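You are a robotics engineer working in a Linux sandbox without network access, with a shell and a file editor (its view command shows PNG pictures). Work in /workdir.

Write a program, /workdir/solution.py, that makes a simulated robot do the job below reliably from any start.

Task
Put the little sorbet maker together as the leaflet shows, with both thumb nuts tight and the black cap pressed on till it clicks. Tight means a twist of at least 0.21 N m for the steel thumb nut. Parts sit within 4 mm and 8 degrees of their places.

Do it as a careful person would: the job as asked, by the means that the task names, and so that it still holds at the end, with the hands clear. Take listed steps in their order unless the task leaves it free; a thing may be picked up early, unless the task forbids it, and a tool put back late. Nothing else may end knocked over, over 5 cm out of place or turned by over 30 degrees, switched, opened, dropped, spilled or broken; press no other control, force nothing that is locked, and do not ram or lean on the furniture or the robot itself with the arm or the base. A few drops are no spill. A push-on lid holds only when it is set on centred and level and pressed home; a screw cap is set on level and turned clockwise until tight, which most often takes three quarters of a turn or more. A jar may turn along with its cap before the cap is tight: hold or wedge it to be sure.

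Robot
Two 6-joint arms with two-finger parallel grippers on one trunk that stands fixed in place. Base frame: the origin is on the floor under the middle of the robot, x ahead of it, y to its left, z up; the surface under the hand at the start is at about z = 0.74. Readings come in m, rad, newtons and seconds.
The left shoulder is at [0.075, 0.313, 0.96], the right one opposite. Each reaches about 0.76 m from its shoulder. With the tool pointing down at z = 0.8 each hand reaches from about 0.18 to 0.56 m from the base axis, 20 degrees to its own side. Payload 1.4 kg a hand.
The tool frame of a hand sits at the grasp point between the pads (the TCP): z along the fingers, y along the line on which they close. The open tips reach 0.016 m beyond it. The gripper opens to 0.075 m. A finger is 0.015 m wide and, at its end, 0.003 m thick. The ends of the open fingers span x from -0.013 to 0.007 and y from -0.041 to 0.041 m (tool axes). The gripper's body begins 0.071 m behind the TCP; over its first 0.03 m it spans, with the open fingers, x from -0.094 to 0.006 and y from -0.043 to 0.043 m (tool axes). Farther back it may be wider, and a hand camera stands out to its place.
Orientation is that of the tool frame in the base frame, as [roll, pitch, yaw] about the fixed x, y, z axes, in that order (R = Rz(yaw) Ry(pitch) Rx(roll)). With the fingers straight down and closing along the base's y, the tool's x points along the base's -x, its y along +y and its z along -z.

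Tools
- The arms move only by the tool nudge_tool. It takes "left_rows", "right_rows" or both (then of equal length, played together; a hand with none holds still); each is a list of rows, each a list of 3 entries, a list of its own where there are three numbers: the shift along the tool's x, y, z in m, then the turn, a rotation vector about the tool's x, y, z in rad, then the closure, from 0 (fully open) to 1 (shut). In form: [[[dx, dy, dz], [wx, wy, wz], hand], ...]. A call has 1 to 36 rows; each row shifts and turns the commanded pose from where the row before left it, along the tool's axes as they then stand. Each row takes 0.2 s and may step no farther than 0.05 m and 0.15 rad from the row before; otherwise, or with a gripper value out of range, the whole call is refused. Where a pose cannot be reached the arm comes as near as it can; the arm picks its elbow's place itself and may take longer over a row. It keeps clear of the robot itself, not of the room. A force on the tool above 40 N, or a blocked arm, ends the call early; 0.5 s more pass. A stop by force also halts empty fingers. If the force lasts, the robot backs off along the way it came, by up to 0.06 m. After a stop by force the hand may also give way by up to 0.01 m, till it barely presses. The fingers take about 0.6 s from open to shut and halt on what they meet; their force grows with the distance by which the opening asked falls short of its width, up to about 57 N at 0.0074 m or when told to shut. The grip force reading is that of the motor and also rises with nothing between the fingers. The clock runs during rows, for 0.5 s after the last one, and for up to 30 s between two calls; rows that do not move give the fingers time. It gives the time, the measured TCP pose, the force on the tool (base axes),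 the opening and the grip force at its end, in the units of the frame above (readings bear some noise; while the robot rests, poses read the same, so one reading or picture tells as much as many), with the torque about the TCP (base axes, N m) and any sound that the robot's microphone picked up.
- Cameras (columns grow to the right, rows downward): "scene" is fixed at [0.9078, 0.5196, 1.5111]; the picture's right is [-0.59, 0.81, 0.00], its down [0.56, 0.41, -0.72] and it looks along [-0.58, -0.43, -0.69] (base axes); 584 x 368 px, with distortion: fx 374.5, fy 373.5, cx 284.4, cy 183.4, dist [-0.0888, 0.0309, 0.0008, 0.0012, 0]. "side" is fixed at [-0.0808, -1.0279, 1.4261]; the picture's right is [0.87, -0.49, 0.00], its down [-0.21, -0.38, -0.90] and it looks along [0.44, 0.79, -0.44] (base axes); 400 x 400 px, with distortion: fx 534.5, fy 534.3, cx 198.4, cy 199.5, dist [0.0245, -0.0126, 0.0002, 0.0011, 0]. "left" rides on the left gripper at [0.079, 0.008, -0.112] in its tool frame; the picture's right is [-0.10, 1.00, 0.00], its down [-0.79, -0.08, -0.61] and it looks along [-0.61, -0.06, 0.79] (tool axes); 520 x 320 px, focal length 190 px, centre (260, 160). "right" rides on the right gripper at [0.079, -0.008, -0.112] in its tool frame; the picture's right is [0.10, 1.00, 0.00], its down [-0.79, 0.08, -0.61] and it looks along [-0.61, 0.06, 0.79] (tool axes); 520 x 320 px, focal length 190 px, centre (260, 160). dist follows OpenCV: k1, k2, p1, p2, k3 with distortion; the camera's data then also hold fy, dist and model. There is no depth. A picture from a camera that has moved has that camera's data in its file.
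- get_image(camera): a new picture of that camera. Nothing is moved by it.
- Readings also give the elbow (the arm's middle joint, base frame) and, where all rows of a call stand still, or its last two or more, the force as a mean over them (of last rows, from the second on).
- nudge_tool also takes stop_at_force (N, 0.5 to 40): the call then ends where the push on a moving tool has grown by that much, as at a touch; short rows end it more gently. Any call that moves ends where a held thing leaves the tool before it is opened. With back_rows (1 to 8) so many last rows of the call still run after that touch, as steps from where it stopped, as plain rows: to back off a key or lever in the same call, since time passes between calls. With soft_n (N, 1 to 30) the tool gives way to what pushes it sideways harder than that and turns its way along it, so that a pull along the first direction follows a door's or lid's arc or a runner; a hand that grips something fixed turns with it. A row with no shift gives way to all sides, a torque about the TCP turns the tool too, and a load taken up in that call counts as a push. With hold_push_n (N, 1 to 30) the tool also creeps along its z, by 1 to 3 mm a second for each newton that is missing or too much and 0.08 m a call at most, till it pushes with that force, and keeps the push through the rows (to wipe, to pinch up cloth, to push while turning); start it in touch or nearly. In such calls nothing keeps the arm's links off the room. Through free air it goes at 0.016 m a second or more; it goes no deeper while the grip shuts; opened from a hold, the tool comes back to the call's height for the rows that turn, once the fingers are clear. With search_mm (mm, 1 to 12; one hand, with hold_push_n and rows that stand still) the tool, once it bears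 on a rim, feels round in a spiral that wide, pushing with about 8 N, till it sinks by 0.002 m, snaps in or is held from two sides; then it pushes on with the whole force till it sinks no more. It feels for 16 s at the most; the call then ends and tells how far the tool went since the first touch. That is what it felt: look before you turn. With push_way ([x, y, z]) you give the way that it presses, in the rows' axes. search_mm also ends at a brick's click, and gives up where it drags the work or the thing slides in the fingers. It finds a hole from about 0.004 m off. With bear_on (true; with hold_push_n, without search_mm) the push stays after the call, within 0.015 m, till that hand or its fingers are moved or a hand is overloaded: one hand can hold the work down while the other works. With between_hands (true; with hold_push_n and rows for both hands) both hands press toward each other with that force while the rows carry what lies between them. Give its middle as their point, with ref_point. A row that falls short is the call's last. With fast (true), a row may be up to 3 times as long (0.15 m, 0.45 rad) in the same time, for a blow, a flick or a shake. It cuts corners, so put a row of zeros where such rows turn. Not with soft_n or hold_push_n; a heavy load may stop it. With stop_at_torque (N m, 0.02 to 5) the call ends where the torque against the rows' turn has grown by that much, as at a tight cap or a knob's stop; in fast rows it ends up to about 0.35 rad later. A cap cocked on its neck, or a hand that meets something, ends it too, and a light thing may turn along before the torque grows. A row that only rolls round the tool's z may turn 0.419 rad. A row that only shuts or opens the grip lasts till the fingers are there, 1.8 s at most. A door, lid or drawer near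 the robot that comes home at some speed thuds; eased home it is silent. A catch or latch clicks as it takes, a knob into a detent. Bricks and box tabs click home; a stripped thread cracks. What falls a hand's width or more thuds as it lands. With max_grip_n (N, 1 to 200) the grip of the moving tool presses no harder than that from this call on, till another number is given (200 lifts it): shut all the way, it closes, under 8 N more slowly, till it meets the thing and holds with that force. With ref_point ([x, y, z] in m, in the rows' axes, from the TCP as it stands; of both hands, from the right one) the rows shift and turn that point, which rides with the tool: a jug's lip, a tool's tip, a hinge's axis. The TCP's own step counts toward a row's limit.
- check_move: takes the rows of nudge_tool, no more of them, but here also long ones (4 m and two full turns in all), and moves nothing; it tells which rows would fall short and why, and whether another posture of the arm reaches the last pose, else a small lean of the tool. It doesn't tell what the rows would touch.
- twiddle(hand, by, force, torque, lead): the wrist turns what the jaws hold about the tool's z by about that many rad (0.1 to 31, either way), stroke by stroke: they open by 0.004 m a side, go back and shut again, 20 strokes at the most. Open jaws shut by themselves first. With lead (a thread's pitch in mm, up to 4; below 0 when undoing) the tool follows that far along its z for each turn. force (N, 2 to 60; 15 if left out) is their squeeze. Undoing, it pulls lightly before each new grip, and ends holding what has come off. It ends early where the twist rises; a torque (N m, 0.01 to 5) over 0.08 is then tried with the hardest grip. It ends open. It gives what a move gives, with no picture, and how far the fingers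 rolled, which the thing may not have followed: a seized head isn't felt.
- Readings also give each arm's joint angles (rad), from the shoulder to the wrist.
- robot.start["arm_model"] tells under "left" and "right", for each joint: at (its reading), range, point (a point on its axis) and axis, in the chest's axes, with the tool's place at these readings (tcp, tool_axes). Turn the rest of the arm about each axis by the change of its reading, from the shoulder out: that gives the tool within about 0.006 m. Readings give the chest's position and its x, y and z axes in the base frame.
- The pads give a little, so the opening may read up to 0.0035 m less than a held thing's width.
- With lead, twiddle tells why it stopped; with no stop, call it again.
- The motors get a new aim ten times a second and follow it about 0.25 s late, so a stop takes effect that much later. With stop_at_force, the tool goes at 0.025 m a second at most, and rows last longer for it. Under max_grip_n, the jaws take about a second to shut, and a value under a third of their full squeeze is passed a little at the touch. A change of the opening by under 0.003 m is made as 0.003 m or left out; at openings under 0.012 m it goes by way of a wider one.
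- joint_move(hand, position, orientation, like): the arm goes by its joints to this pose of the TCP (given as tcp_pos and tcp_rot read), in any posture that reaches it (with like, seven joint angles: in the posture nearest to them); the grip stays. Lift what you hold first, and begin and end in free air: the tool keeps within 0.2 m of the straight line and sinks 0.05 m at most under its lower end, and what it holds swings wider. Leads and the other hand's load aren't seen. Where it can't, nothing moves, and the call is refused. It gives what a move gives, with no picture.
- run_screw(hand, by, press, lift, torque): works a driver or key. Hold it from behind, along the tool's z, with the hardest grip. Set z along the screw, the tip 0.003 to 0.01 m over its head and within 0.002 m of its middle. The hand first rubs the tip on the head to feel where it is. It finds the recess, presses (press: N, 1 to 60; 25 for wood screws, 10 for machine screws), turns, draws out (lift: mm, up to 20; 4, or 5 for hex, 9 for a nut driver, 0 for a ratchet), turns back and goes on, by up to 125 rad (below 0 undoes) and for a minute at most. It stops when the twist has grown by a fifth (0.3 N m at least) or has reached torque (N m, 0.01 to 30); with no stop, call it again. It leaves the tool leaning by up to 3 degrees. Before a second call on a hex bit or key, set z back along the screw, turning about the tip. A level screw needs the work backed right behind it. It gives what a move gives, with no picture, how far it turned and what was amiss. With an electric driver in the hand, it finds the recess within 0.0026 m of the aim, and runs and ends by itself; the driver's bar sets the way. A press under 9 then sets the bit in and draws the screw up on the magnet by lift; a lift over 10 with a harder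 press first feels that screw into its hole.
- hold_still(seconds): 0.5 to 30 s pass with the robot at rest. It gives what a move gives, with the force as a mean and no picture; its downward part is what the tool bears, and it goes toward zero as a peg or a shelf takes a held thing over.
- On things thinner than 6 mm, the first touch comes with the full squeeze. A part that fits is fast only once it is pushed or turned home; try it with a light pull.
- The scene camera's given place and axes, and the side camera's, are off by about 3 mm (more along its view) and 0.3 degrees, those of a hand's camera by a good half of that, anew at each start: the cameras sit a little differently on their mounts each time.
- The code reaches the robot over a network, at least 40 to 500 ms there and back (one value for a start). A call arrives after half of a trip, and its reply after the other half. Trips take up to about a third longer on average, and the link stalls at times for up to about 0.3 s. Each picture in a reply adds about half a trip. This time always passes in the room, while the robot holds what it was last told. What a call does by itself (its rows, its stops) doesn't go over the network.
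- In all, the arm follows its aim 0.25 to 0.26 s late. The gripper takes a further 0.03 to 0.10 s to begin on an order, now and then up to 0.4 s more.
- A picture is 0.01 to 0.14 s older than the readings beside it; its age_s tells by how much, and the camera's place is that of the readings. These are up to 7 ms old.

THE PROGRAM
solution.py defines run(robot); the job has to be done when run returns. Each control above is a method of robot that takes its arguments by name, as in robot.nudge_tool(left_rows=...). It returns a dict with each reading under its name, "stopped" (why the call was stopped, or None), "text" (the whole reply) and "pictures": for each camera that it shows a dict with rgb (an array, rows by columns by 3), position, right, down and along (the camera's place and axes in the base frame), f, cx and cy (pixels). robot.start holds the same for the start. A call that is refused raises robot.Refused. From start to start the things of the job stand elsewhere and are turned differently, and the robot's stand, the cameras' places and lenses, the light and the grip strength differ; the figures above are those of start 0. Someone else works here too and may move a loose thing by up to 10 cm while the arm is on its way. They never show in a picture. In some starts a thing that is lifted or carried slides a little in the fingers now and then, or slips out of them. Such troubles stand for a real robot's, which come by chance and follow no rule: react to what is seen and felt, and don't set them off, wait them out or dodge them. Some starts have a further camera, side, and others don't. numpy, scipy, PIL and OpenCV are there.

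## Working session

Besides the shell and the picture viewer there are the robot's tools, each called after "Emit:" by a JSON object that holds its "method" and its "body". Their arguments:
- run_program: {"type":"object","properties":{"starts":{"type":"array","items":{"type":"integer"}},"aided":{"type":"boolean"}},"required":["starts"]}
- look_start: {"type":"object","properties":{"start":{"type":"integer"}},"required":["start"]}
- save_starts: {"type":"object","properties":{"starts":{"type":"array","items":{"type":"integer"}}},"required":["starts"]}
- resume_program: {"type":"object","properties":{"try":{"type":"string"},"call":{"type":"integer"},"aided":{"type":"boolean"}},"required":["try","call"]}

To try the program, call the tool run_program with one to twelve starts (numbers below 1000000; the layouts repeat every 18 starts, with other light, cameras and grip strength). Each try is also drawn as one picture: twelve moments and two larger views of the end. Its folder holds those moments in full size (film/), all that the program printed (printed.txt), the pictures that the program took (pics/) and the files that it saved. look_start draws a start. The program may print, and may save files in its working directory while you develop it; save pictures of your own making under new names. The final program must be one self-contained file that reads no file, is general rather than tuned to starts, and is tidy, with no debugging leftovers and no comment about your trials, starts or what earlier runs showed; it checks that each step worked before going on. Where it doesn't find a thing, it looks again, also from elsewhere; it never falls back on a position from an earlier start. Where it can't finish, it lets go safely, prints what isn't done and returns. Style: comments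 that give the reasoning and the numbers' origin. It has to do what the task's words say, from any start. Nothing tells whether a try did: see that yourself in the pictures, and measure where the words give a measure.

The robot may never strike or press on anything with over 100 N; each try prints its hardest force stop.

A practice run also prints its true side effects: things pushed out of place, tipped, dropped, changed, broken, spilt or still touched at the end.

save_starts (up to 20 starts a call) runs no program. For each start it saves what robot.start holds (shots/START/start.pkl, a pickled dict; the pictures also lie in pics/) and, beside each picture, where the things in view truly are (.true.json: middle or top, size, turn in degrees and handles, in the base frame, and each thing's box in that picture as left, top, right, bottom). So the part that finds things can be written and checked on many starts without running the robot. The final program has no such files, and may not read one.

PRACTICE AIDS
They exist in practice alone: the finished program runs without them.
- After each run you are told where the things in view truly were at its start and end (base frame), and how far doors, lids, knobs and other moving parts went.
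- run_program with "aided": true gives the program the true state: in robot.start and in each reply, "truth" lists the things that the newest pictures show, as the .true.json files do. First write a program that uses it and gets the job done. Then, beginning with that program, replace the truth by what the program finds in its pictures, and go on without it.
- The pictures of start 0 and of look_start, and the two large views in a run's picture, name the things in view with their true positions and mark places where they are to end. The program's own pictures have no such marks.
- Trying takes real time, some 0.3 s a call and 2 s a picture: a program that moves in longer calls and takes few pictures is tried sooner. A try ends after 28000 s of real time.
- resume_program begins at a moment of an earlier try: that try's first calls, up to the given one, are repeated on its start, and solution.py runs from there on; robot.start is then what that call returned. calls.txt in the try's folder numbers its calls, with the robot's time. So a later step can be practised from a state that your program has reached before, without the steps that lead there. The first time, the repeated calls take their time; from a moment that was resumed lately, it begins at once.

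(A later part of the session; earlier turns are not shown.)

```bash
cd /workdir && sed -n 935,1178p solution.py
```

```text
# ----------------------------------------------------------------------------
def edge_offsets(view, pixels, normals, reach):
    """For each point the likeliest edge across it: its offset (px) and strength (0 to 1)."""
    steps = np.arange(-np.ceil(2.5 * reach + 1.5), np.ceil(2.5 * reach + 1.5) + 0.1, 0.5)
    sideways = np.array([-1.0, 0, 1])[:, None, None, None] * (normals[:, ::-1] * [1, -1])[:, None]
    profile = sample(view.colour, pixels[:, None] + steps[:, None] * normals[:, None] + sideways).mean(0)
    slope, steps = norm(profile[:, 2:] - profile[:, :-2]), steps[2:-2]
    before, middle, after = slope[:, :-2], slope[:, 1:-1], slope[:, 2:]
    strength = middle ** 2 / (middle ** 2 + view.faint ** 2) * ((middle > before) & (middle >= after))
    # A strong edge has a weak halo beside it, which must not be taken for one.
    strength *= np.minimum(1, 2 * middle / (maximum_filter1d(middle, 11, axis=1) + 1e-6)) ** 2
    pick = np.arange(len(pixels)), (strength * np.exp(-0.5 * (steps / reach) ** 2)).argmax(1)
    fine = 0.25 * (after - before)[pick] / np.maximum((2 * middle - before - after)[pick], 1e-6)
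    return steps[pick[1]] + np.clip(fine, -0.25, 0.25), strength[pick]


def edge_equations(views, bodies, others, reach):
    """Normal equations for the poses of the cameras and then of the bodies.

    Each body gets a score (the share of its edges that is seen where it should
    be) and the number of its edge points in sight.
    """
    size = 6 * (len(views) + len(bodies))
    H, g = np.zeros((size, size)), np.zeros(size)
    for i, body in enumerate(bodies, len(views)):
        found = body.seen = 0.0
        for k, view in enumerate(views):
            points, pixels, normals, weights = visible_edges(view, body, [b for b in (*bodies, *others) if b is not body])
            if len(points) == 0:
                continue
            # A view that is only planned has no picture; it is taken to show what it should.
            planned = view.colour is None
            offset, strength = (0 * weights, 0.7) if planned else edge_offsets(view, pixels, normals, reach)
            found += weights @ (strength * np.exp(-0.5 * (offset / 0.7) ** 2))
            body.seen += weights.sum()
            weights = weights * strength / (1 + (offset / reach) ** 2) ** 2 / (0.5 * reach) ** 2
            by_point = (normals[:, None] @ view.by_point(points))[:, 0]
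            J = np.c_[-by_point, -np.cross(points - view.camera[:3, 3], by_point),
                      by_point, np.cross(points - body.position, by_point)]
            index = np.r_[6 * k:6 * k + 6, 6 * i:6 * i + 6]
            H[np.ix_(index, index)] += J.T * weights @ J
            g[index] -= J.T @ (weights * offset)
        body.score = found / (body.seen + 3)
    return H, g


def prior_equations(views, bodies, rests):
    """Normal equations that hold the cameras and the bodies to where they are expected."""
    J, misses = np.eye(6 * (len(views) + len(bodies))), list(rests)
    for i, body in enumerate(bodies, len(views)):
        misses.append(difference(body.pose, body.base.pose @ body.expected if body.base else body.expected))
        if body.base:
            k = len(views) + bodies.index(body.base)
            J[6 * i:6 * i + 6, 6 * k:6 * k + 6] = -carried(body.position - body.base.position)
    weighted = J.T / np.concatenate([item.spread for item in (*views, *bodies)]) ** 2
    return weighted @ J, weighted @ np.concatenate(misses)


def fit(views, bodies, others=(), reaches=(3, 2, 1.5, 1, 1, 0.8), trust=1.0):
    """Move the bodies till their edges, which count by trust, lie on those in the pictures.

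    The cameras may give a little too; returns their poses.
    """
    rests = np.zeros((len(views), 6))
    for reach in reaches:
        (H, g), (stiffness, pull) = edge_equations(views, bodies, others, reach), prior_equations(views, bodies, rests)
        steps = -np.linalg.solve(trust * H + stiffness, trust * g + pull).reshape(-1, 6)
        rests += steps[:len(views)]
        for view, rest in zip(views, rests):
            view.place(view.rest + rest)
        for body, step in zip(bodies, steps[len(views):]):
            body.pose = moved(body.pose, step)
    cameras = [view.camera for view in views]
    for view in views:
        view.place(view.rest)
    return cameras


def edge_field(colour, faint):
    """Edge strength times (cos, sin) of twice the edge normal's angle; clutter averages out in it."""
    gx, gy = (cv2.Sobel(colour, cv2.CV_32F, *order, scale=1 / 8) for order in ((1, 0), (0, 1)))
    xx, yy, xy = (cv2.transform(product, np.ones((1, 3))) for product in (gx * gx, gy * gy, gx * gy))
    return np.dstack([xx - yy, 2 * xy]) / (cv2.dilate(xx + yy, np.ones((3, 3))) + faint ** 2)[..., None]


def doubled(normals):
    return np.c_[normals[:, 0] ** 2 - normals[:, 1] ** 2, 2 * normals[:, 0] * normals[:, 1]]


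def search(views, shape, poses, shifts, others=()):
    """Try each pose with each shift (base axes); returns the best pose and its score."""
    scores = np.zeros((len(poses), len(shifts)))
    for score, pose in zip(scores, poses):
        total = 3.0
        for view in views:
            points, pixels, normals, weights = visible_edges(view, Body(shape, pose), others)
            if len(points) < 5:
                continue
            # Over a small range the outline only moves in the picture, so one map serves all shifts.
            middle = points.mean(0)
            moves = view.project(middle + shifts)[0] - view.project(middle)[0]
            margin = min(int(np.abs(moves).max()) + 2, 60)
            low = np.floor(pixels.min(0)).astype(int)
            template = np.zeros((*(pixels.max(0) - low + 2).astype(int)[::-1], 2), np.float32)
            np.add.at(template, tuple(np.round(pixels - low).astype(int).T[::-1]), weights[:, None] * doubled(normals))
            size = np.array(template.shape[1::-1]) + 2 * margin
            window = cv2.warpAffine(view.field, np.c_[np.eye(2), margin - low], size, flags=cv2.INTER_NEAREST)
            score += sample(cv2.matchTemplate(window, template, cv2.TM_CCORR), moves + margin)
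            total += weights.sum()
        score /= total
    i, k = np.unravel_index(scores.argmax(), scores.shape)
    return shift(shifts[k]) @ poses[i], scores[i, k]


def reconsider(views, body, guesses, others):
    """One of many poses near body's, if the pictures clearly favour it; else None."""
    scores = np.zeros(len(guesses))
    for view in views:
        points, _, normals, weights = visible_edges(view, body, others)
        every = len(points) // 150 + 1
        points, signs = apply(inv(body.pose), points[::every]), (every * weights[:, None] * doubled(normals))[::every]
        for part in np.array_split(np.arange(len(guesses)), len(guesses) // 1000 + 1):
            scores[part] += (sample(view.field, view.project(apply(guesses[part], points))[0]) * signs).sum((1, 2))
    old, new = (Body(body.shape, pose, [0.0012] * 3 + [0.015] * 3) for pose in (body.pose, guesses[scores.argmax()]))
    for each in (old, new):
        fit(views, [each], others, trust=0.2)
    return new.pose if new.score > old.score + 0.03 + 0.5 / np.sqrt(new.seen + 1) else None


def slides(shape):
    """Ways in which a part can slide between the pads (tool frame), a millimetre apart."""
    x, z, turn = grid([0.008, 0.008, 0.12 * shape.size], MM).T
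    return shift(np.c_[x, 0 * x, z]) @ spin(1, turn / shape.size)


class Plan:
    """The pictures laid over each other on level planes. An edge shows sharply only at its true height."""
    CELL, LAYER = 2 * MM, 3 * MM
    BORDER = 65     # empty cells all round, for shapes that stick out of the plan

    def __init__(self, views, low, high):
        self.views, self.layers = views, {}
        self.low, self.size = np.array(low), np.ceil((np.array(high) - low) / self.CELL).astype(int)

    def layer(self, k):
        """At the height k * LAYER, maps (per cent) of level edges in 4 directions, of upright edges and of the tints.

        An edge that runs square to a map's direction counts below zero in it.
        """
        if k in self.layers:
            return self.layers[k]
        size, corner = self.size, np.r_[self.low, k * self.LAYER]
        total, count = np.zeros((6, *size[::-1]), np.float32), np.zeros(size[::-1], np.float32)
        for view in self.views:
            away = corner - view.camera[:3, 3]
            x, y = np.meshgrid(*(np.float32(away[i] + self.CELL * np.arange(size[i])) for i in (0, 1)), sparse=True)
            R = view.camera[:3, :3]
            lens = np.array([[view.f, 0, view.centre[0]], [0, view.f, view.centre[1]], [0, 0, 1]])
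            warp = lens @ R.T @ np.c_[self.CELL * EX, self.CELL * EY, away]
            colour, tints, clear = (cv2.warpPerspective(image, warp, size, flags=cv2.WARP_INVERSE_MAP | cv2.INTER_LINEAR)
                                    for image in (view.colour, view.tints, view.clear))
            # Steep views from near count most; what lies behind the camera does not count.
            squared, height = x * x + y * y + np.float32(1e-4), float(max(-away[2], 1e-3))
            weight = height / (squared + (height ** 2 + 0.01)) ** 1.5 * (clear > 252)
            weight *= float(R[0, 2]) * x + float(R[1, 2]) * y > 0.03 + height * R[2, 2]
            cos, sin = np.moveaxis(edge_field(colour, view.faint), 2, 0) * weight
            # An upright edge points away from the spot under the camera.
            total[:3] += [cos, sin, ((y * y - x * x) * cos - 2 * x * y * sin) / squared]
            total[3:] += np.moveaxis(tints, 2, 0) * (weight / 255)
            count += weight
        cos, sin, *others = (cv2.GaussianBlur(100 * t / (count + 3), (0, 0), 0.7) for t in total)
        maps = np.int8(np.round([cos, 0.707 * (cos + sin), sin, 0.707 * (sin - cos), *others]))
        self.layers[k] = np.pad(maps, ((0, 0), (self.BORDER,) * 2, (self.BORDER,) * 2))
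        return self.layers[k]

    def scan(self, shape, poses, others, count):
        """Slide the poses (given at x = y = 0) over the plan; returns the likeliest few free places."""
        best, which = np.zeros(self.size[::-1], np.float32), np.zeros(self.size[::-1], int)
        for i, pose in enumerate(poses):
            eye = apply(inv(pose), pose[:3, 3] + [-0.4, 0, 1])
            points, tangents = shape.edges_from(eye)
            keep = ~shape.hides(eye, points)
            points, tangents = points[keep], tangents[keep] @ pose[:3, :3].T
            # Directions 4 to 7 are square to 0 to 3; then come upright edges and the tints.
            steep = np.abs(tangents[:, 2]) > 0.8
            maps = np.where(steep, 8, np.round(np.arctan2(tangents[:, 0], -tangents[:, 1]) / np.pi * 8).astype(int) % 8)
            # Signs of each kind must show, or any straight line on the table would pass for a part.
            kinds = [(points[own], maps[own], own.mean() ** 0.5)
                     for own in (steep, ~steep & ((maps + 2) % 8 < 4), ~steep & ((maps + 2) % 8 >= 4)) if own.any()]
            kinds += [(spots, np.full(len(spots), 9 + tint), 0.4) for tint, spots in shape.spots.items()]
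            score = 0
            for points, maps, weight in kinds:
                picks = np.unique(np.linspace(0, len(points) - 1, 60).astype(int))
                cells = np.round(apply(pose, points[picks]) / [self.CELL, self.CELL, self.LAYER]).astype(int)
                total = np.zeros(self.size[::-1], np.int16)
                for (x, y, k), m in zip(cells + [self.BORDER, self.BORDER, 0], maps[picks]):
                    window = self.layer(k)[m - 4 * (m >= 4), y:y + self.size[1], x:x + self.size[0]]
                    (np.subtract if 4 <= m < 8 else np.add)(total, window, out=total)
                score = score + weight * cv2.log(np.maximum(total, 0) / np.float32(100 * len(picks)) + np.float32(0.03))
            score = np.exp(score / sum(weight for *_, weight in kinds))
            which[score > best] = i
            best = np.maximum(best, score)
        y, x = np.nonzero(best == cv2.dilate(best, np.ones((9, 9))))
        places = (shift(*(self.low + self.CELL * np.array([x[k], y[k]])), 0) @ poses[which[y[k], x[k]]]
                  for k in np.argsort(-best[y, x])[:500])
        return list(itertools.islice((pose for pose in places if has_room(shape, pose, others)), count))


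def has_room(shape, pose, others):
    """Whether a shape's middle keeps out of the other things."""
    core = apply(pose, shape.hull.mean(0)) + grid([4 * MM, 4 * MM, 0], 4 * MM)
    return all(other.shape.distance(apply(inv(other.pose), core)).min() > 1.5 * MM for other in others)


def tinted(views, body):
    """How well the tint that shows least is seen where the body should have it (0 to 1)."""
    shares = [1.0]
    for tint, spots in body.shape.spots.items():
        pixels = [view.project(apply(body.pose, spots))[0] for view in views]
        clear = np.array([sample(view.clear, p) for view, p in zip(views, pixels)]) / 255
        seen = np.array([sample(view.tints, p)[:, tint] for view, p in zip(views, pixels)]) / 255
        shares.append((clear * seen).sum() / (clear.sum() + 0.1))
    return min(shares)


def best_views(views, body, others, count):
    """The views that show most of a body."""
    shown = [visible_edges(view, body, others)[3].sum() for view in views]
    return [views[k] for k in np.argsort(shown)[::-1][:count] if shown[k] > 3]


def refine(views, shape, pose, others, reach=0.006, turn=0.0):
    """The body that fits best within about reach (m) and turn (rad) of pose."""
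    views = best_views(views, Body(shape, pose), others, 7)
    middle = shift(shape.middle)
    turns = grid([turn, turn, turn * (shape.folds > 0)], max(turn, 1e-3))
    poses = [pose @ moved(middle, np.r_[0, 0, 0, t]) @ inv(middle) for t in turns]
    pose, _ = search(views, shape, poses, grid([reach] * 3, max(reach / 8, MM)), others)
    body = Body(shape, pose, [0.004] * 3 + [0.1] * 3)
    fit(views, [body], others)
    return body


# ----------------------------------------------------------------------------
```

```bash
cd /workdir && cat src/h_plan.py src/i_grasp.py
```

```text
# ----------------------------------------------------------------------------
# Keeping clear of things. The arm is a set of balls: rows of x, y, z, radius.
# ----------------------------------------------------------------------------
FAR = 0.04          # clearance beyond this is not told apart
# The trunk's beam, its mast and the two arms' feet, as check_move shows them, with 8 mm to spare.
TRUNK = Shape("trunk").slab((-300, 158), (-545, 545), (0, 860)).slab((-200, -10), (-85, 85), (0, 2000))
for _y in (-300, 300):
    TRUNK.slab((0, 116), (_y - 56, _y + 56), (800, 1008))
WRIST_MOTOR = np.outer([0.035, 0.064], EZ)     # the motor of the wrist's yaw stands out along its axis
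OTHER_ARM_GAP = 0.04    # the robot stops an arm that comes this near the other
# To get at a part, the whole arm may use up a leeway; as a last resort the large balls also give up their margin.
TIGHT, LAST_RESORT = 3 * MM, 8 * MM


def hand_balls(opening):
    """The fingers as points, then the gripper's body, its motor and the camera on its rod (tool frame)."""
    balls = []
    for z in np.r_[16, 11, 6, 0, -7:-70:-10.3] * MM:
        x0, x1, thick = (np.interp(-z, -FINGER[:, 0], FINGER[:, k]) for k in (1, 2, 3))
        # Far from the tips an error in the hand's lean tells more, so they get some room.
        balls += [[x, side * (opening / 2 + y), z, max(-0.06 * z, 0)] for side in (1, -1) for y in (0, thick)
                  for x in np.linspace(x0, x1, 2 + int((x1 - x0) / 0.016))]
    balls += [[x, y, -0.087, 0.023] for x in np.linspace(-0.078, -0.006, 4) for y in (-0.028, 0, 0.028)]
    balls += [[-0.044, 0, z, 0.038] for z in (-0.115, -0.14, -0.166)]
    balls += [[x, 0, -0.125, 0.014] for x in (0, 0.02, 0.04, 0.06)] + [[0.084, 0, -0.12, 0.026]]
    return np.array(balls)


def link_centres(frames, first, count):
    """Points along the link that starts at a joint."""
    share = np.linspace(0, 1, count)[:, None]
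    return frames[..., first, None, :3, 3] * (1 - share) + frames[..., first + 1, None, :3, 3] * share


def arm_balls(frames, hand):
    """Centres and radii of the hand's balls and then of the wrist's, the forearm's and the upper arm's."""
    links = [apply(frames[..., 4, :, :], WRIST_MOTOR), link_centres(frames, 3, 3), link_centres(frames, 2, 8),
             link_centres(frames, 1, 8)]
    return np.concatenate([apply(frames[..., 6, :, :], hand[:, :3])] + links, -2), np.r_[hand[:, 3], [0.042] * 21]


def gap_to(bodies, centres, radii, table=True):
    """The least gap between balls (..., n, 3) and bodies or the table."""
    gaps = np.minimum(centres[..., 2] - TABLE * table - radii, FAR)
    reach = np.broadcast_to(radii, gaps.shape)
    for body in bodies:
        back = inv(body.pose)
        own = (centres.reshape(-1, 3) @ back[:3, :3].T + back[:3, 3]).reshape(centres.shape)
        near = np.maximum(body.shape.low - own, own - body.shape.high).max(-1) < reach + FAR
        if near.any():
            gaps[near] = np.minimum(gaps[near], body.shape.distance(own[near]) - reach[near])
    return gaps.min(-1)


class Room:
    """The space that one arm has, among some bodies and the other arm in some postures."""

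    def __init__(self, arm, bodies, opening, carried=None, other=None):
        self.arm, self.bodies = arm, bodies
        self.hand = hand_balls(opening)
        if carried is not None:
            self.hand = np.vstack([np.c_[carried, np.zeros(len(carried))], self.hand])
        self.other = other

    def gap(self, q, leeway=0.0):
        """Clearance (m) of each posture in q, the leeway included; below zero where it collides."""
        q = np.atleast_2d(q)
        if len(q) == 0:
            return np.zeros(0)
        centres, radii = arm_balls(self.arm.true_frames(q, 0.0), self.hand)
        margin = (LAST_RESORT - max(leeway, TIGHT)) * (radii > 0.01)
        gaps = gap_to(self.bodies, centres[:, :-8], (radii + margin)[:-8])
        # The robot judges its own body by its readings; it keeps the camera farther off than the hand, the wrist less far.
        centres = arm_balls(joint_frames(self.arm.side, q), self.hand)[0]
        spare = np.r_[np.zeros(len(self.hand) - 1), 0.007, [-0.008] * 13]
        gaps = np.minimum(gaps, gap_to([Body(TRUNK, np.eye(4))], centres[:, :-8], radii[:-8] + spare))
        # Only the hand's outlying parts can meet the own arm.
        tips = np.linalg.norm(self.hand[:, :3] - [-0.044, 0, -0.166], axis=1) > 0.11
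        some = np.flatnonzero(tips)[::-3]
        own = norm(centres[:, some, None] - centres[:, None, -16:]) - radii[some, None] - radii[-16:]
        gaps = np.minimum(gaps, own.min((1, 2)))
        if self.other is not None:
            some = np.flatnonzero((radii > 0.01) | (np.arange(len(radii)) % 8 == 0))
            low, high = centres.min((0, 1)) - 0.15, centres.max((0, 1)) + 0.15
            for centre, radius in zip(*self.other):
                if np.all((centre > low) & (centre < high)):
                    apart = (norm(centres[:, some] - centre) - radii[some]).min(1) - radius
                    gaps = np.minimum(gaps, apart - OTHER_ARM_GAP + 0.005)
        return gaps + min(leeway, TIGHT)

    def route(self, start, goal, rng, wanted=0.018):
        """Joint corners of a clear way, by two random trees grown toward each other."""
        ends = np.array([start, goal])
        end_gaps = self.gap(ends)

        def clear(a, b):
            # Near a tight start or goal the way may be as tight as they are.
            path = np.linspace(a, b, 2 + int(np.abs(b - a).max() / 0.025))
            needed = (end_gaps - 0.002 + 0.03 * np.abs(path[:, None] - ends).max(2)).min(1)
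            return np.all(self.gap(path) >= np.minimum(needed, wanted))

        if clear(start, goal):
            return [goal]
        trees = [[[start]], [[goal]]]   # each node is kept as the way that leads to it
        for attempt in range(1500):
            mine, theirs = trees[attempt % 2], trees[1 - attempt % 2]
            sample_q = np.clip(start + rng.random() * (goal - start) + rng.normal(0, 0.45, 6), Q_MIN + 0.1, Q_MAX - 0.1)
            way = min(mine, key=lambda w: norm(w[-1] - sample_q))
            q = way[-1] + (sample_q - way[-1]) * min(1, rng.uniform(0.15, 0.7) / norm(sample_q - way[-1]))
            if not clear(way[-1], q):
                continue
            mine.append(way + [q])
            rest = min(theirs, key=lambda w: norm(w[-1] - q))
            if clear(q, rest[-1]):
                corners = mine[-1] + rest[::-1] if attempt % 2 == 0 else rest + mine[-1][::-1]
                short = [0]
                while short[-1] < len(corners) - 1:
                    short.append(next(k for k in range(len(corners) - 1, short[-1], -1)
                                      if k == short[-1] + 1 or clear(corners[short[-1]], corners[k])))
                return [corners[k] for k in short[1:]]
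        raise Trouble("no clear way was found")


# ----------------------------------------------------------------------------
# Choosing how to take a part, so that the same hold also lets it be set down.
# ----------------------------------------------------------------------------
# The fingers open by this much more than the part is wide; in tight places by less, at a cost.
SLACK = 0.016
SLACKS = ((SLACK, 0.0), (0.009, 2.0))
LIFT = 0.036    # lifts the fingertips, which reach 16 mm beyond the TCP, 20 mm clear
FLAT = 60 * DEG
ON_FLATS = 26.5 * MM    # a nut is 25 mm wide over its flats and 29 mm over its corners
HARDEST_PRESS = 44      # N; the arm's own flex takes a sixth of it, so the tool stays under the robot's stop at 40 N
# The robot counts itself blocked, and stops pushing, once a joint rests farther than this from its command (rad).
MOST_LAG = np.array([0.18, 0.18, 0.18, 0.27, 0.27, 0.27])


def symmetries(shape):
    return spin(2, np.arange(shape.folds or 24) * 2 * np.pi / (shape.folds or 24))


@functools.cache
def holds(shape):
    """For each pinch: its width, the hand's poses in the part's frame, and their costs."""
    found = []
    for centre, axis, width, cost in shape.pinches:
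        across = EZ if abs(axis[2]) < 0.5 else EX
        frames = [make_pose(centre, np.c_[np.cross(y, across), y, across]) for y in (axis, -axis)]
        # The finger narrows to its tip, so the deeper the part sits the better; its middle is at x = -1 mm.
        leans, depths = (a.ravel() for a in np.meshgrid(np.arange(0, 360, 6) * DEG, np.arange(1, 14, 3) * MM))
        hands = np.concatenate([frame @ spin(1, leans) @ shift(np.c_[0 * depths + MM, 0 * depths, -depths])
                                for frame in frames])
        costs = cost + np.tile(depths / 0.008, 2) ** 2
        # Nothing but the pads may touch the part; inside the can they do so with their edges.
        balls, aloft = hand_balls(width + (SLACK if shape is CAN else 0.006)), shift(0, 0, 1)
        free = gap_to([Body(shape, aloft)], apply(aloft @ hands, balls[:, :3]), balls[:, 3]) > 0.002
        found.append((width, hands[free], costs[free]))
    return found


def askew_holds(shape):
    """As holds, with the hand leaning toward one finger's side; that gets under the pail's flare, but holds loosely."""
    return [(width + MM, moved(shift(centre), np.r_[0, 0, 0, lean * DEG * np.cross(axis, EZ)]) @ shift(-centre) @ hands, costs + 3)
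            for (centre, axis, *_), (width, hands, costs) in zip(shape.pinches, holds(shape)) for lean in (-15, 15, -27, 27)]


def open_side(body):
    """The side from which fingers get at a part: from above, but at the can through its mouth."""
    return body.pose[:3, 2] if body.shape is CAN else EZ


def way_in(body, hands):
    """The direction from which open fingers come: as near to the open side as it can be along the pads."""
    y, side = hands[..., :3, 1], open_side(body)
    return unit(side - y * (y @ side)[..., None])


def stance_cost(room, hands, lifts, leeway=0.0):
    """How awkward it is to have the hand at each pose, and lifted from it by each of lifts; inf if it cannot be."""
    costs = np.where((hands[:, 2, 2] < -0.1) & (np.abs(hands[:, 2, 1]) < 0.6), 3 * hands[:, 2, 1] ** 2, np.inf)
    postures = []
    for lift in [np.zeros((len(hands), 3)), *lifts]:
        fine = np.flatnonzero(np.isfinite(costs))
        q = np.zeros((len(hands), 6))
        if len(fine):
            q[fine] = room.arm.solve(shift(np.broadcast_to(lift, (len(hands), 3))[fine]) @ hands[fine])
        spare = joint_room(q)
        costs += np.where(spare > 0.05, (0.1 / np.maximum(spare, 0.05)) ** 2, np.inf) / (1 + len(lifts))
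        postures.append(q)
    for q, least in zip(postures, [1.5 * MM] + [4 * MM] * len(lifts)):
        fine = np.flatnonzero(np.isfinite(costs))
        for part in np.array_split(fine, len(fine) // 300 + 1) if len(fine) else ():
            gaps = room.gap(q[part], leeway)
            costs[part] += np.where(gaps > least, (2 * least / np.maximum(gaps, least)) ** 2, np.inf)
    return costs


@dataclasses.dataclass
class Move:
    """One way to carry a part."""
    cost: float = np.inf
    arm: Arm = None
    body: Body = None
    width: float = 0.0          # of the part between the fingers
    opening: float = 0.0
    hand: np.ndarray = None     # the hand's pose in the part's frame
    goal: np.ndarray = None     # the pose that the part is to have
    sweep: float = 0.0          # for a nut, how far the hand can turn round it, half of that to either side
    force: float = 0.0          # for the cap, the hardest press that the arm can keep up


def hover_height(body, hands):
    """How far to draw the hand back till its fingers are 20 mm clear of the part."""
    side = open_side(body)
    return np.maximum((apply(body.pose, body.shape.hull) @ side).max() - hands[..., :3, 3] @ side, 0) + LIFT


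def setting_costs(room, hands, goals, rise):
    """For each hand and goal, the cost of bringing the part there from rise (m) above."""
    return stance_cost(room, (goals @ hands[:, None]).reshape(-1, 4, 4), [rise * EZ]).reshape(len(hands), -1)


def plan_move(arms, room_for, body, pinches, lift, goals, rise, leeway):
    """The least awkward move that takes body by one of the pinches, lifts it by lift (m) and brings it to a goal.

    Where it takes the part, the arm may use up leeway (m) of the room that it usually keeps.
    """
    best, turns = Move(), symmetries(body.shape)
    for (slack, tight), (width, hands, costs), arm in itertools.product(SLACKS, pinches, arms):
        hands, costs = hands[costs + tight < best.cost], costs[costs + tight < best.cost] + tight
        if len(hands) == 0:
            continue
        room = room_for(arm, width + slack, without=[body])
        taking = (body.pose @ turns @ hands[:, None]).reshape(-1, 4, 4)
        lifts = [way_in(body, taking) * hover_height(body, taking)[:, None]] + ([lift * EZ] if lift > LIFT else [])
        taking = stance_cost(room, taking, lifts, leeway).reshape(len(hands), -1)
        fine = costs + taking.min(1) < best.cost
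        if not fine.any():
            continue
        hands, costs, taking = hands[fine], costs[fine], taking[fine]
        setting = setting_costs(room, hands, goals, rise)
        costs = costs + taking.min(1) + setting.min(1)
        k = costs.argmin()
        if costs[k] < best.cost:
            turn = turns[taking[k].argmin()]
            best = Move(costs[k], arm, body, width, width + slack, turn @ hands[k], goals[setting[k].argmin()] @ inv(turn))
    return best


def stroke_within(sweep):
    """A stroke of whole flats brings the fingers back on flats; a loose nut also turns along by its corners."""
    return sweep // FLAT * FLAT or sweep


def plan_strokes(arms, room_for, nut, seat):
    """The best hold in which to run a nut down to its seat; short strokes cost more, as more of them are needed."""
    best, (width, hands, costs), step = Move(), holds(NUT)[0], 10 * DEG
    goals, opening = seat @ spin(2, np.arange(36) * step), width + SLACK
    # Fingers that lie nearly level would rub on the bridge.
    costs = costs + (np.arccos(-hands[:, 2, 2]) / (58 * DEG)) ** 4
    for arm in arms:
        low, high = (setting_costs(room_for(arm, opening, without=[nut]), hands, goals, rise) for rise in (0.009, 0.05))
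        for steps in (4, 5, 7, 8, 9, 13, 19):
            first = steps // 2
            total = np.mean([np.roll(low, k - first, 1) for k in range(steps + 1)], 0) + 0.2 * high
            total += costs[:, None] + 9 * FLAT / stroke_within(steps * step) + 10 / steps
            k, middle = np.unravel_index(total.argmin(), total.shape)
            if total[k, middle] < best.cost:
                goal = goals[middle] @ spin(2, (first - steps / 2) * step)
                hand = spin(2, heading(goal) - heading(nut.pose)) @ hands[k]
                best = Move(total[k, middle], arm, nut, width, opening, hand, sweep=steps * step)
    return best


def fingertip(hands):
    """The lower edge of the shut fingers' end (tool frame)."""
    return np.multiply.outer(np.where(hands[..., 2, 0] > 0, FINGER[0, 1], FINGER[0, 2]), EX) + FINGER[0, 0] * EZ


def plan_press(arms, room_for, cap):
    """The best way to press on the cap with shut fingers; straight down, as a slanting push cocks it on its pin.

    The soft joints need a command far beyond the touch, so the posture should give them short levers.
    """
    best, top = Move(), apply(cap.pose, CAP.high * EZ)
    leans = np.array([spin(2, yaw * DEG) @ spin(1, np.pi - pitch * DEG)
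                      for yaw in range(-90, 91, 10) for pitch in range(-12, 61, 4)])
    for arm in arms:
        # Friction makes the fingertip come down about a millimetre farther out than it is sent.
        aim = top + 1.2 * MM * unit((SHOULDER[arm.side] - top) * [1, 1, 0])
        hands = shift(aim + 2 * MM * EZ) @ leans @ shift(-fingertip(leans))
        costs = stance_cost(room_for(arm, 0.0, without=[cap]), hands, [(LIFT + 0.008) * EZ])
        for hand, cost in zip(hands[np.isfinite(costs)], costs[np.isfinite(costs)]):
            # The share of each joint's greatest lag that one newton takes.
            shares = np.abs(jacobian(arm.true_frames(arm.solve(hand), 0.0), top)[2]) / STIFFNESS / MOST_LAG
            cost += ((HARDEST_PRESS * shares) ** 4).sum()
            if cost < best.cost:
                best = Move(cost, arm, cap, hand=inv(cap.pose) @ hand, force=min(1 / shares.max(), HARDEST_PRESS))
    return best


def standing(shape):
    """How a shape leans when it stands on the table; the crank's arm sinks till its end touches."""
    return spin(1, (9 if shape is CRANK else 0) * DEG)


def free_spots(shape, lean, bench, others):
    """Lists of poses in which shape can be set down with this lean, one for each of a few handy spots."""
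    def beside_board(points):
        return BOARD.distance(apply(inv(bench.pose), points).reshape(-1, 3) * [1, 1, 0] + BOARD.middle * EZ)

    # The table's near edge is 0.265 m before the bench's origin, and its right edge 0.7 m beside it.
    # With its middle 45 mm from them, only the bridge can stick out, and it cannot tip.
    corner = np.maximum(bench.position[:2] - [0.22, 0.655], [0.19, -1])
    places = grid([0.1, 0.45, 0], 0.02) + [corner[0] + 0.1, 0, 0]
    places = places[places[:, 1] > corner[1]]
    handy = norm(np.c_[places[:, 0] - 0.34, 0.5 * (np.abs(places[:, 1]) - 0.15)])
    lean = shift(-apply(lean, shape.middle)) @ lean
    spare = 0.01 * (shape in TALL)      # a tall part must not come to stand on an edge, even if it has slid
    turns = shift(0, 0, TABLE - apply(lean, shape.hull)[:, 2].min()) @ symmetries(CAN) @ lean
    skin, taken, others = shape.skin(), [], [other for other in others if other is not bench]
    for place in places[np.argsort(handy)]:
        if all(norm(place - old) > 0.06 for old in taken):
            # It has to stand wholly on the board or wholly off it.
            on_board = beside_board(place)[0] <= 0
            poses = shift(place + on_board * BOARD.high * EZ) @ turns
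            points = apply(poses, skin)
            edge = beside_board(points).reshape(len(poses), -1)
            free = ((edge <= 0) if on_board else (edge > 0.01 + spare)).all(1)
            free &= gap_to(others, points, 0.0, table=False) > 0.015 + spare
            # Seen from 31 mm over the board, only what stands on it or round it comes nearer than 30 mm.
            points[..., 2] = TABLE + 0.039
            free &= gap_to([bench], points, 0.0, table=False) > 0.03
            if free.mean() >= 0.1:
                taken.append(place)
                yield poses[free]
```

```bash
cd /workdir && cat tmp/y7.py | head -20; python3 tmp/y7.py 2>&1 | cut -c1-170 | tail -50
```

```text
import glob,re
n=0
for f in sorted(glob.glob('runs/01[89]_start*/log.txt')+glob.glob('runs/02[2347]_start*/log.txt')+glob.glob('runs/03[69]_start*/log.txt')+glob.glob('runs/04?_start*/log.txt')):
    L=[re.sub(r'^\[\d+\]','',l) for l in open(f,errors='ignore')]; n+=1; out=[]; part=None; takes=0
    for i,l in enumerate(L):
        m=re.match(r'(\w+) (left|right) ',l)
        if m: part=m[1]
        if l.startswith('  closed'): takes+=1
        if l.startswith('Trouble') and ('left the tool' in l or 'emptied' in l):
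            loc=[x for x in L[i:i+30] if x.startswith('  locate')]
            out.append(part+(':'+loc[0].split('[')[1].split(',')[2].strip() if loc else ''))
    if out: print(f[5:-8],takes,out)
print(n)
019_start19 8 ['bridge:-32.6', 'nut']
022_start37 9 ['nut', 'nut', 'nut']
022_start43 11 ['nut:1.9', 'nut']
022_start45 6 ['nut:-159.7']
022_start48 8 ['nut']
022_start50 9 ['nut', 'nut', 'nut', 'nut']
023_start65 9 ['bridge:-182.5']
023_start69 7 ['lid:-38.9']
036_start137 9 ['nut:-31.2']
039_start131 12 ['lid:-191.8', 'lid:-35.1', 'nut:-36.6', 'crank:-36.8']
039_start132 10 ['nut:-33.1']
040_start142 10 ['bridge:-240.9']
040_start146 11 ['nut:-112.5']
040_start147 10 ['nut:-26.4']
041_start150 6 ['can:-40.6']
041_start151 9 ['bridge:-167.6']
041_start153 10 ['nut:-174.5']
042_start150 12 ['can:-166.6', 'crank:-154.2']
042_start161 10 ['bridge:-42.3']
84
```

```bash
cd /workdir && cp -r src src_bak12 && cat sub.py && awk 'length>124{print FILENAME":"FNR": "length}' src/*.py | wc -l && for f in src/*.py; do grep -v '#dbg' $f | awk -v f=$f 'length>122{print f": "$0}'; done; for f in src/*.py; do echo "$f head: $(head -2 $f | cut -c1-5 | tr '\n' '|') tail: $(tail -2 $f | cut -c1-12| tr '\n' '|')"; done
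```

```text
def sub(path,*pairs):
    s=open(path).read()
    for a,b in pairs:
        assert s.count(a)==1,(path,s.count(a),a); s=s.replace(a,b)
    open(path,'w').write(s)
def between(path,a,b,new):
    s=open(path).read(); assert s.count(a)==1,(path,s.count(a),a); i=s.index(a); j=s.index(b,i+1) if b else len(s)
    open(path,'w').write(s[:i]+new+s[j:])
24
src/h_find.py:         return [resting(shape, 5, [(8, 0), (16, 0)], [0, 8]) + resting(shape, 5, [(0.1, 0)], [8]), resting(shape, 5, [(0, 88), (0, -88), (-40, 180)], [0, 8])]
src/h_plan.py:         # The robot judges its own body by its readings; it keeps the camera farther off than the hand, the wrist less far.
src/i_grasp.py:     return [(width + MM, moved(shift(centre), np.r_[0, 0, 0, lean * DEG * np.cross(axis, EZ)]) @ shift(-centre) @ hands, costs + 3)
src/i_grasp.py:             for (centre, axis, *_), (width, hands, costs) in zip(shape.pinches, holds(shape)) for lean in (-15, 15, -27, 27)]
src/i_grasp.py:             best = Move(costs[k], arm, body, width, width + slack, turn @ hands[k], goals[setting[k].argmin()] @ inv(turn))
src/j_scene.py:     pose, _ = search([view], body.shape, [body.pose], grid([reach] * 2, 0.7 * MM) @ [right, np.cross(sight, right)], others)
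src/j_scene.py:         views, blockers = [self.imagine(arm, posture) for posture in q[room.gap(q) > 0.02][:count]], [arm_as_body(self.other(arm))]
src/j_scene.py:             return in_sight(view, cells, known) * np.sqrt(np.abs(unit(away)[:, 2])) * np.minimum(0.18 / norm(away), 1) ** 2
src/j_scene.py:             fresh = [min([1] + [norm(view.camera[:3, 3] - old.camera[:3, 3]) / 0.12 for old in taken]) for view in options]
src/j_scene.py:         self.hazards = [slab(centre, 0.1 + norm((shape.high - shape.low)[:2]) / 2, min(top_of(group), TABLE + 0.02 + shape.size))]
src/k_job.py:          Step("the crank on the shaft", CRANK, 0.1, BRIDGE_TOP, 2.5, [(DASHER, 196, 1.0), (DASHER, 185, 0)], yaw=90 * DEG),
src/k_job.py:         twist = (0.4 * np.sin(0.21 * rows) if self.step.shape is CRANK else 0.02 * np.sin(0.47 * rows)) * np.minimum(radius / 0.004, 1)
src/k_job.py:         self.flats, self.nut.pose, self.nut.expected = self.flats + turned, self.nut.pose @ change, self.nut.expected @ change
src/k_job.py:         postures = [arm.reach(fitting.hand(*place)) for place in ((shape, height + HOVER), (PAIL, step.top), (PAIL, step.height))]
src/k_job.py:             swung = reconsider(views, body, search(views, body.shape, tool @ turns @ arm.grip, shifts, others)[0][None], others)
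src/k_job.py:             dasher.expected = upright(np.r_[apply(body.expected, HUB * EZ)[:2], FLOOR[DASHER] * MM], heading(dasher.expected))
src/k_job.py:         crank.pose, _ = search(views, CRANK, turned(np.arange(-30, 31, 1.5) * DEG), grid([0.002, 0.002, 0], MM), self.but(crank))
src/k_job.py:         return Move(costs.min(), arm, arm.held, arm.opening, opening, hand, goals[costs.argmin()]) if costs.min() < np.inf else Move()
src/a_math.py head: impor|impor| tail:     """As Tr||
src/b_kin.py head: |# ---| tail:     return n||
src/c_arm.py head: |# ---| tail:         path|        self|
src/d_view.py head: |# ---| tail:         g[:l|        adju|
src/e_shape.py head: |# ---| tail:     return v||
src/f_parts.py head: |# ---| tail: NUT.pinch((0|CAP.pinch((0|
src/g_fit.py head: |# ---| tail:     fit(view|    return b|
src/h_find.py head: || tail:             |    return b|
src/h_plan.py head: |# ---| tail:             |        rais|
src/i_grasp.py head: || tail:             |            |
src/j_scene.py head: || tail:             |            |
src/k_job.py head: |# ---| tail:         job.|    final(jo|
```

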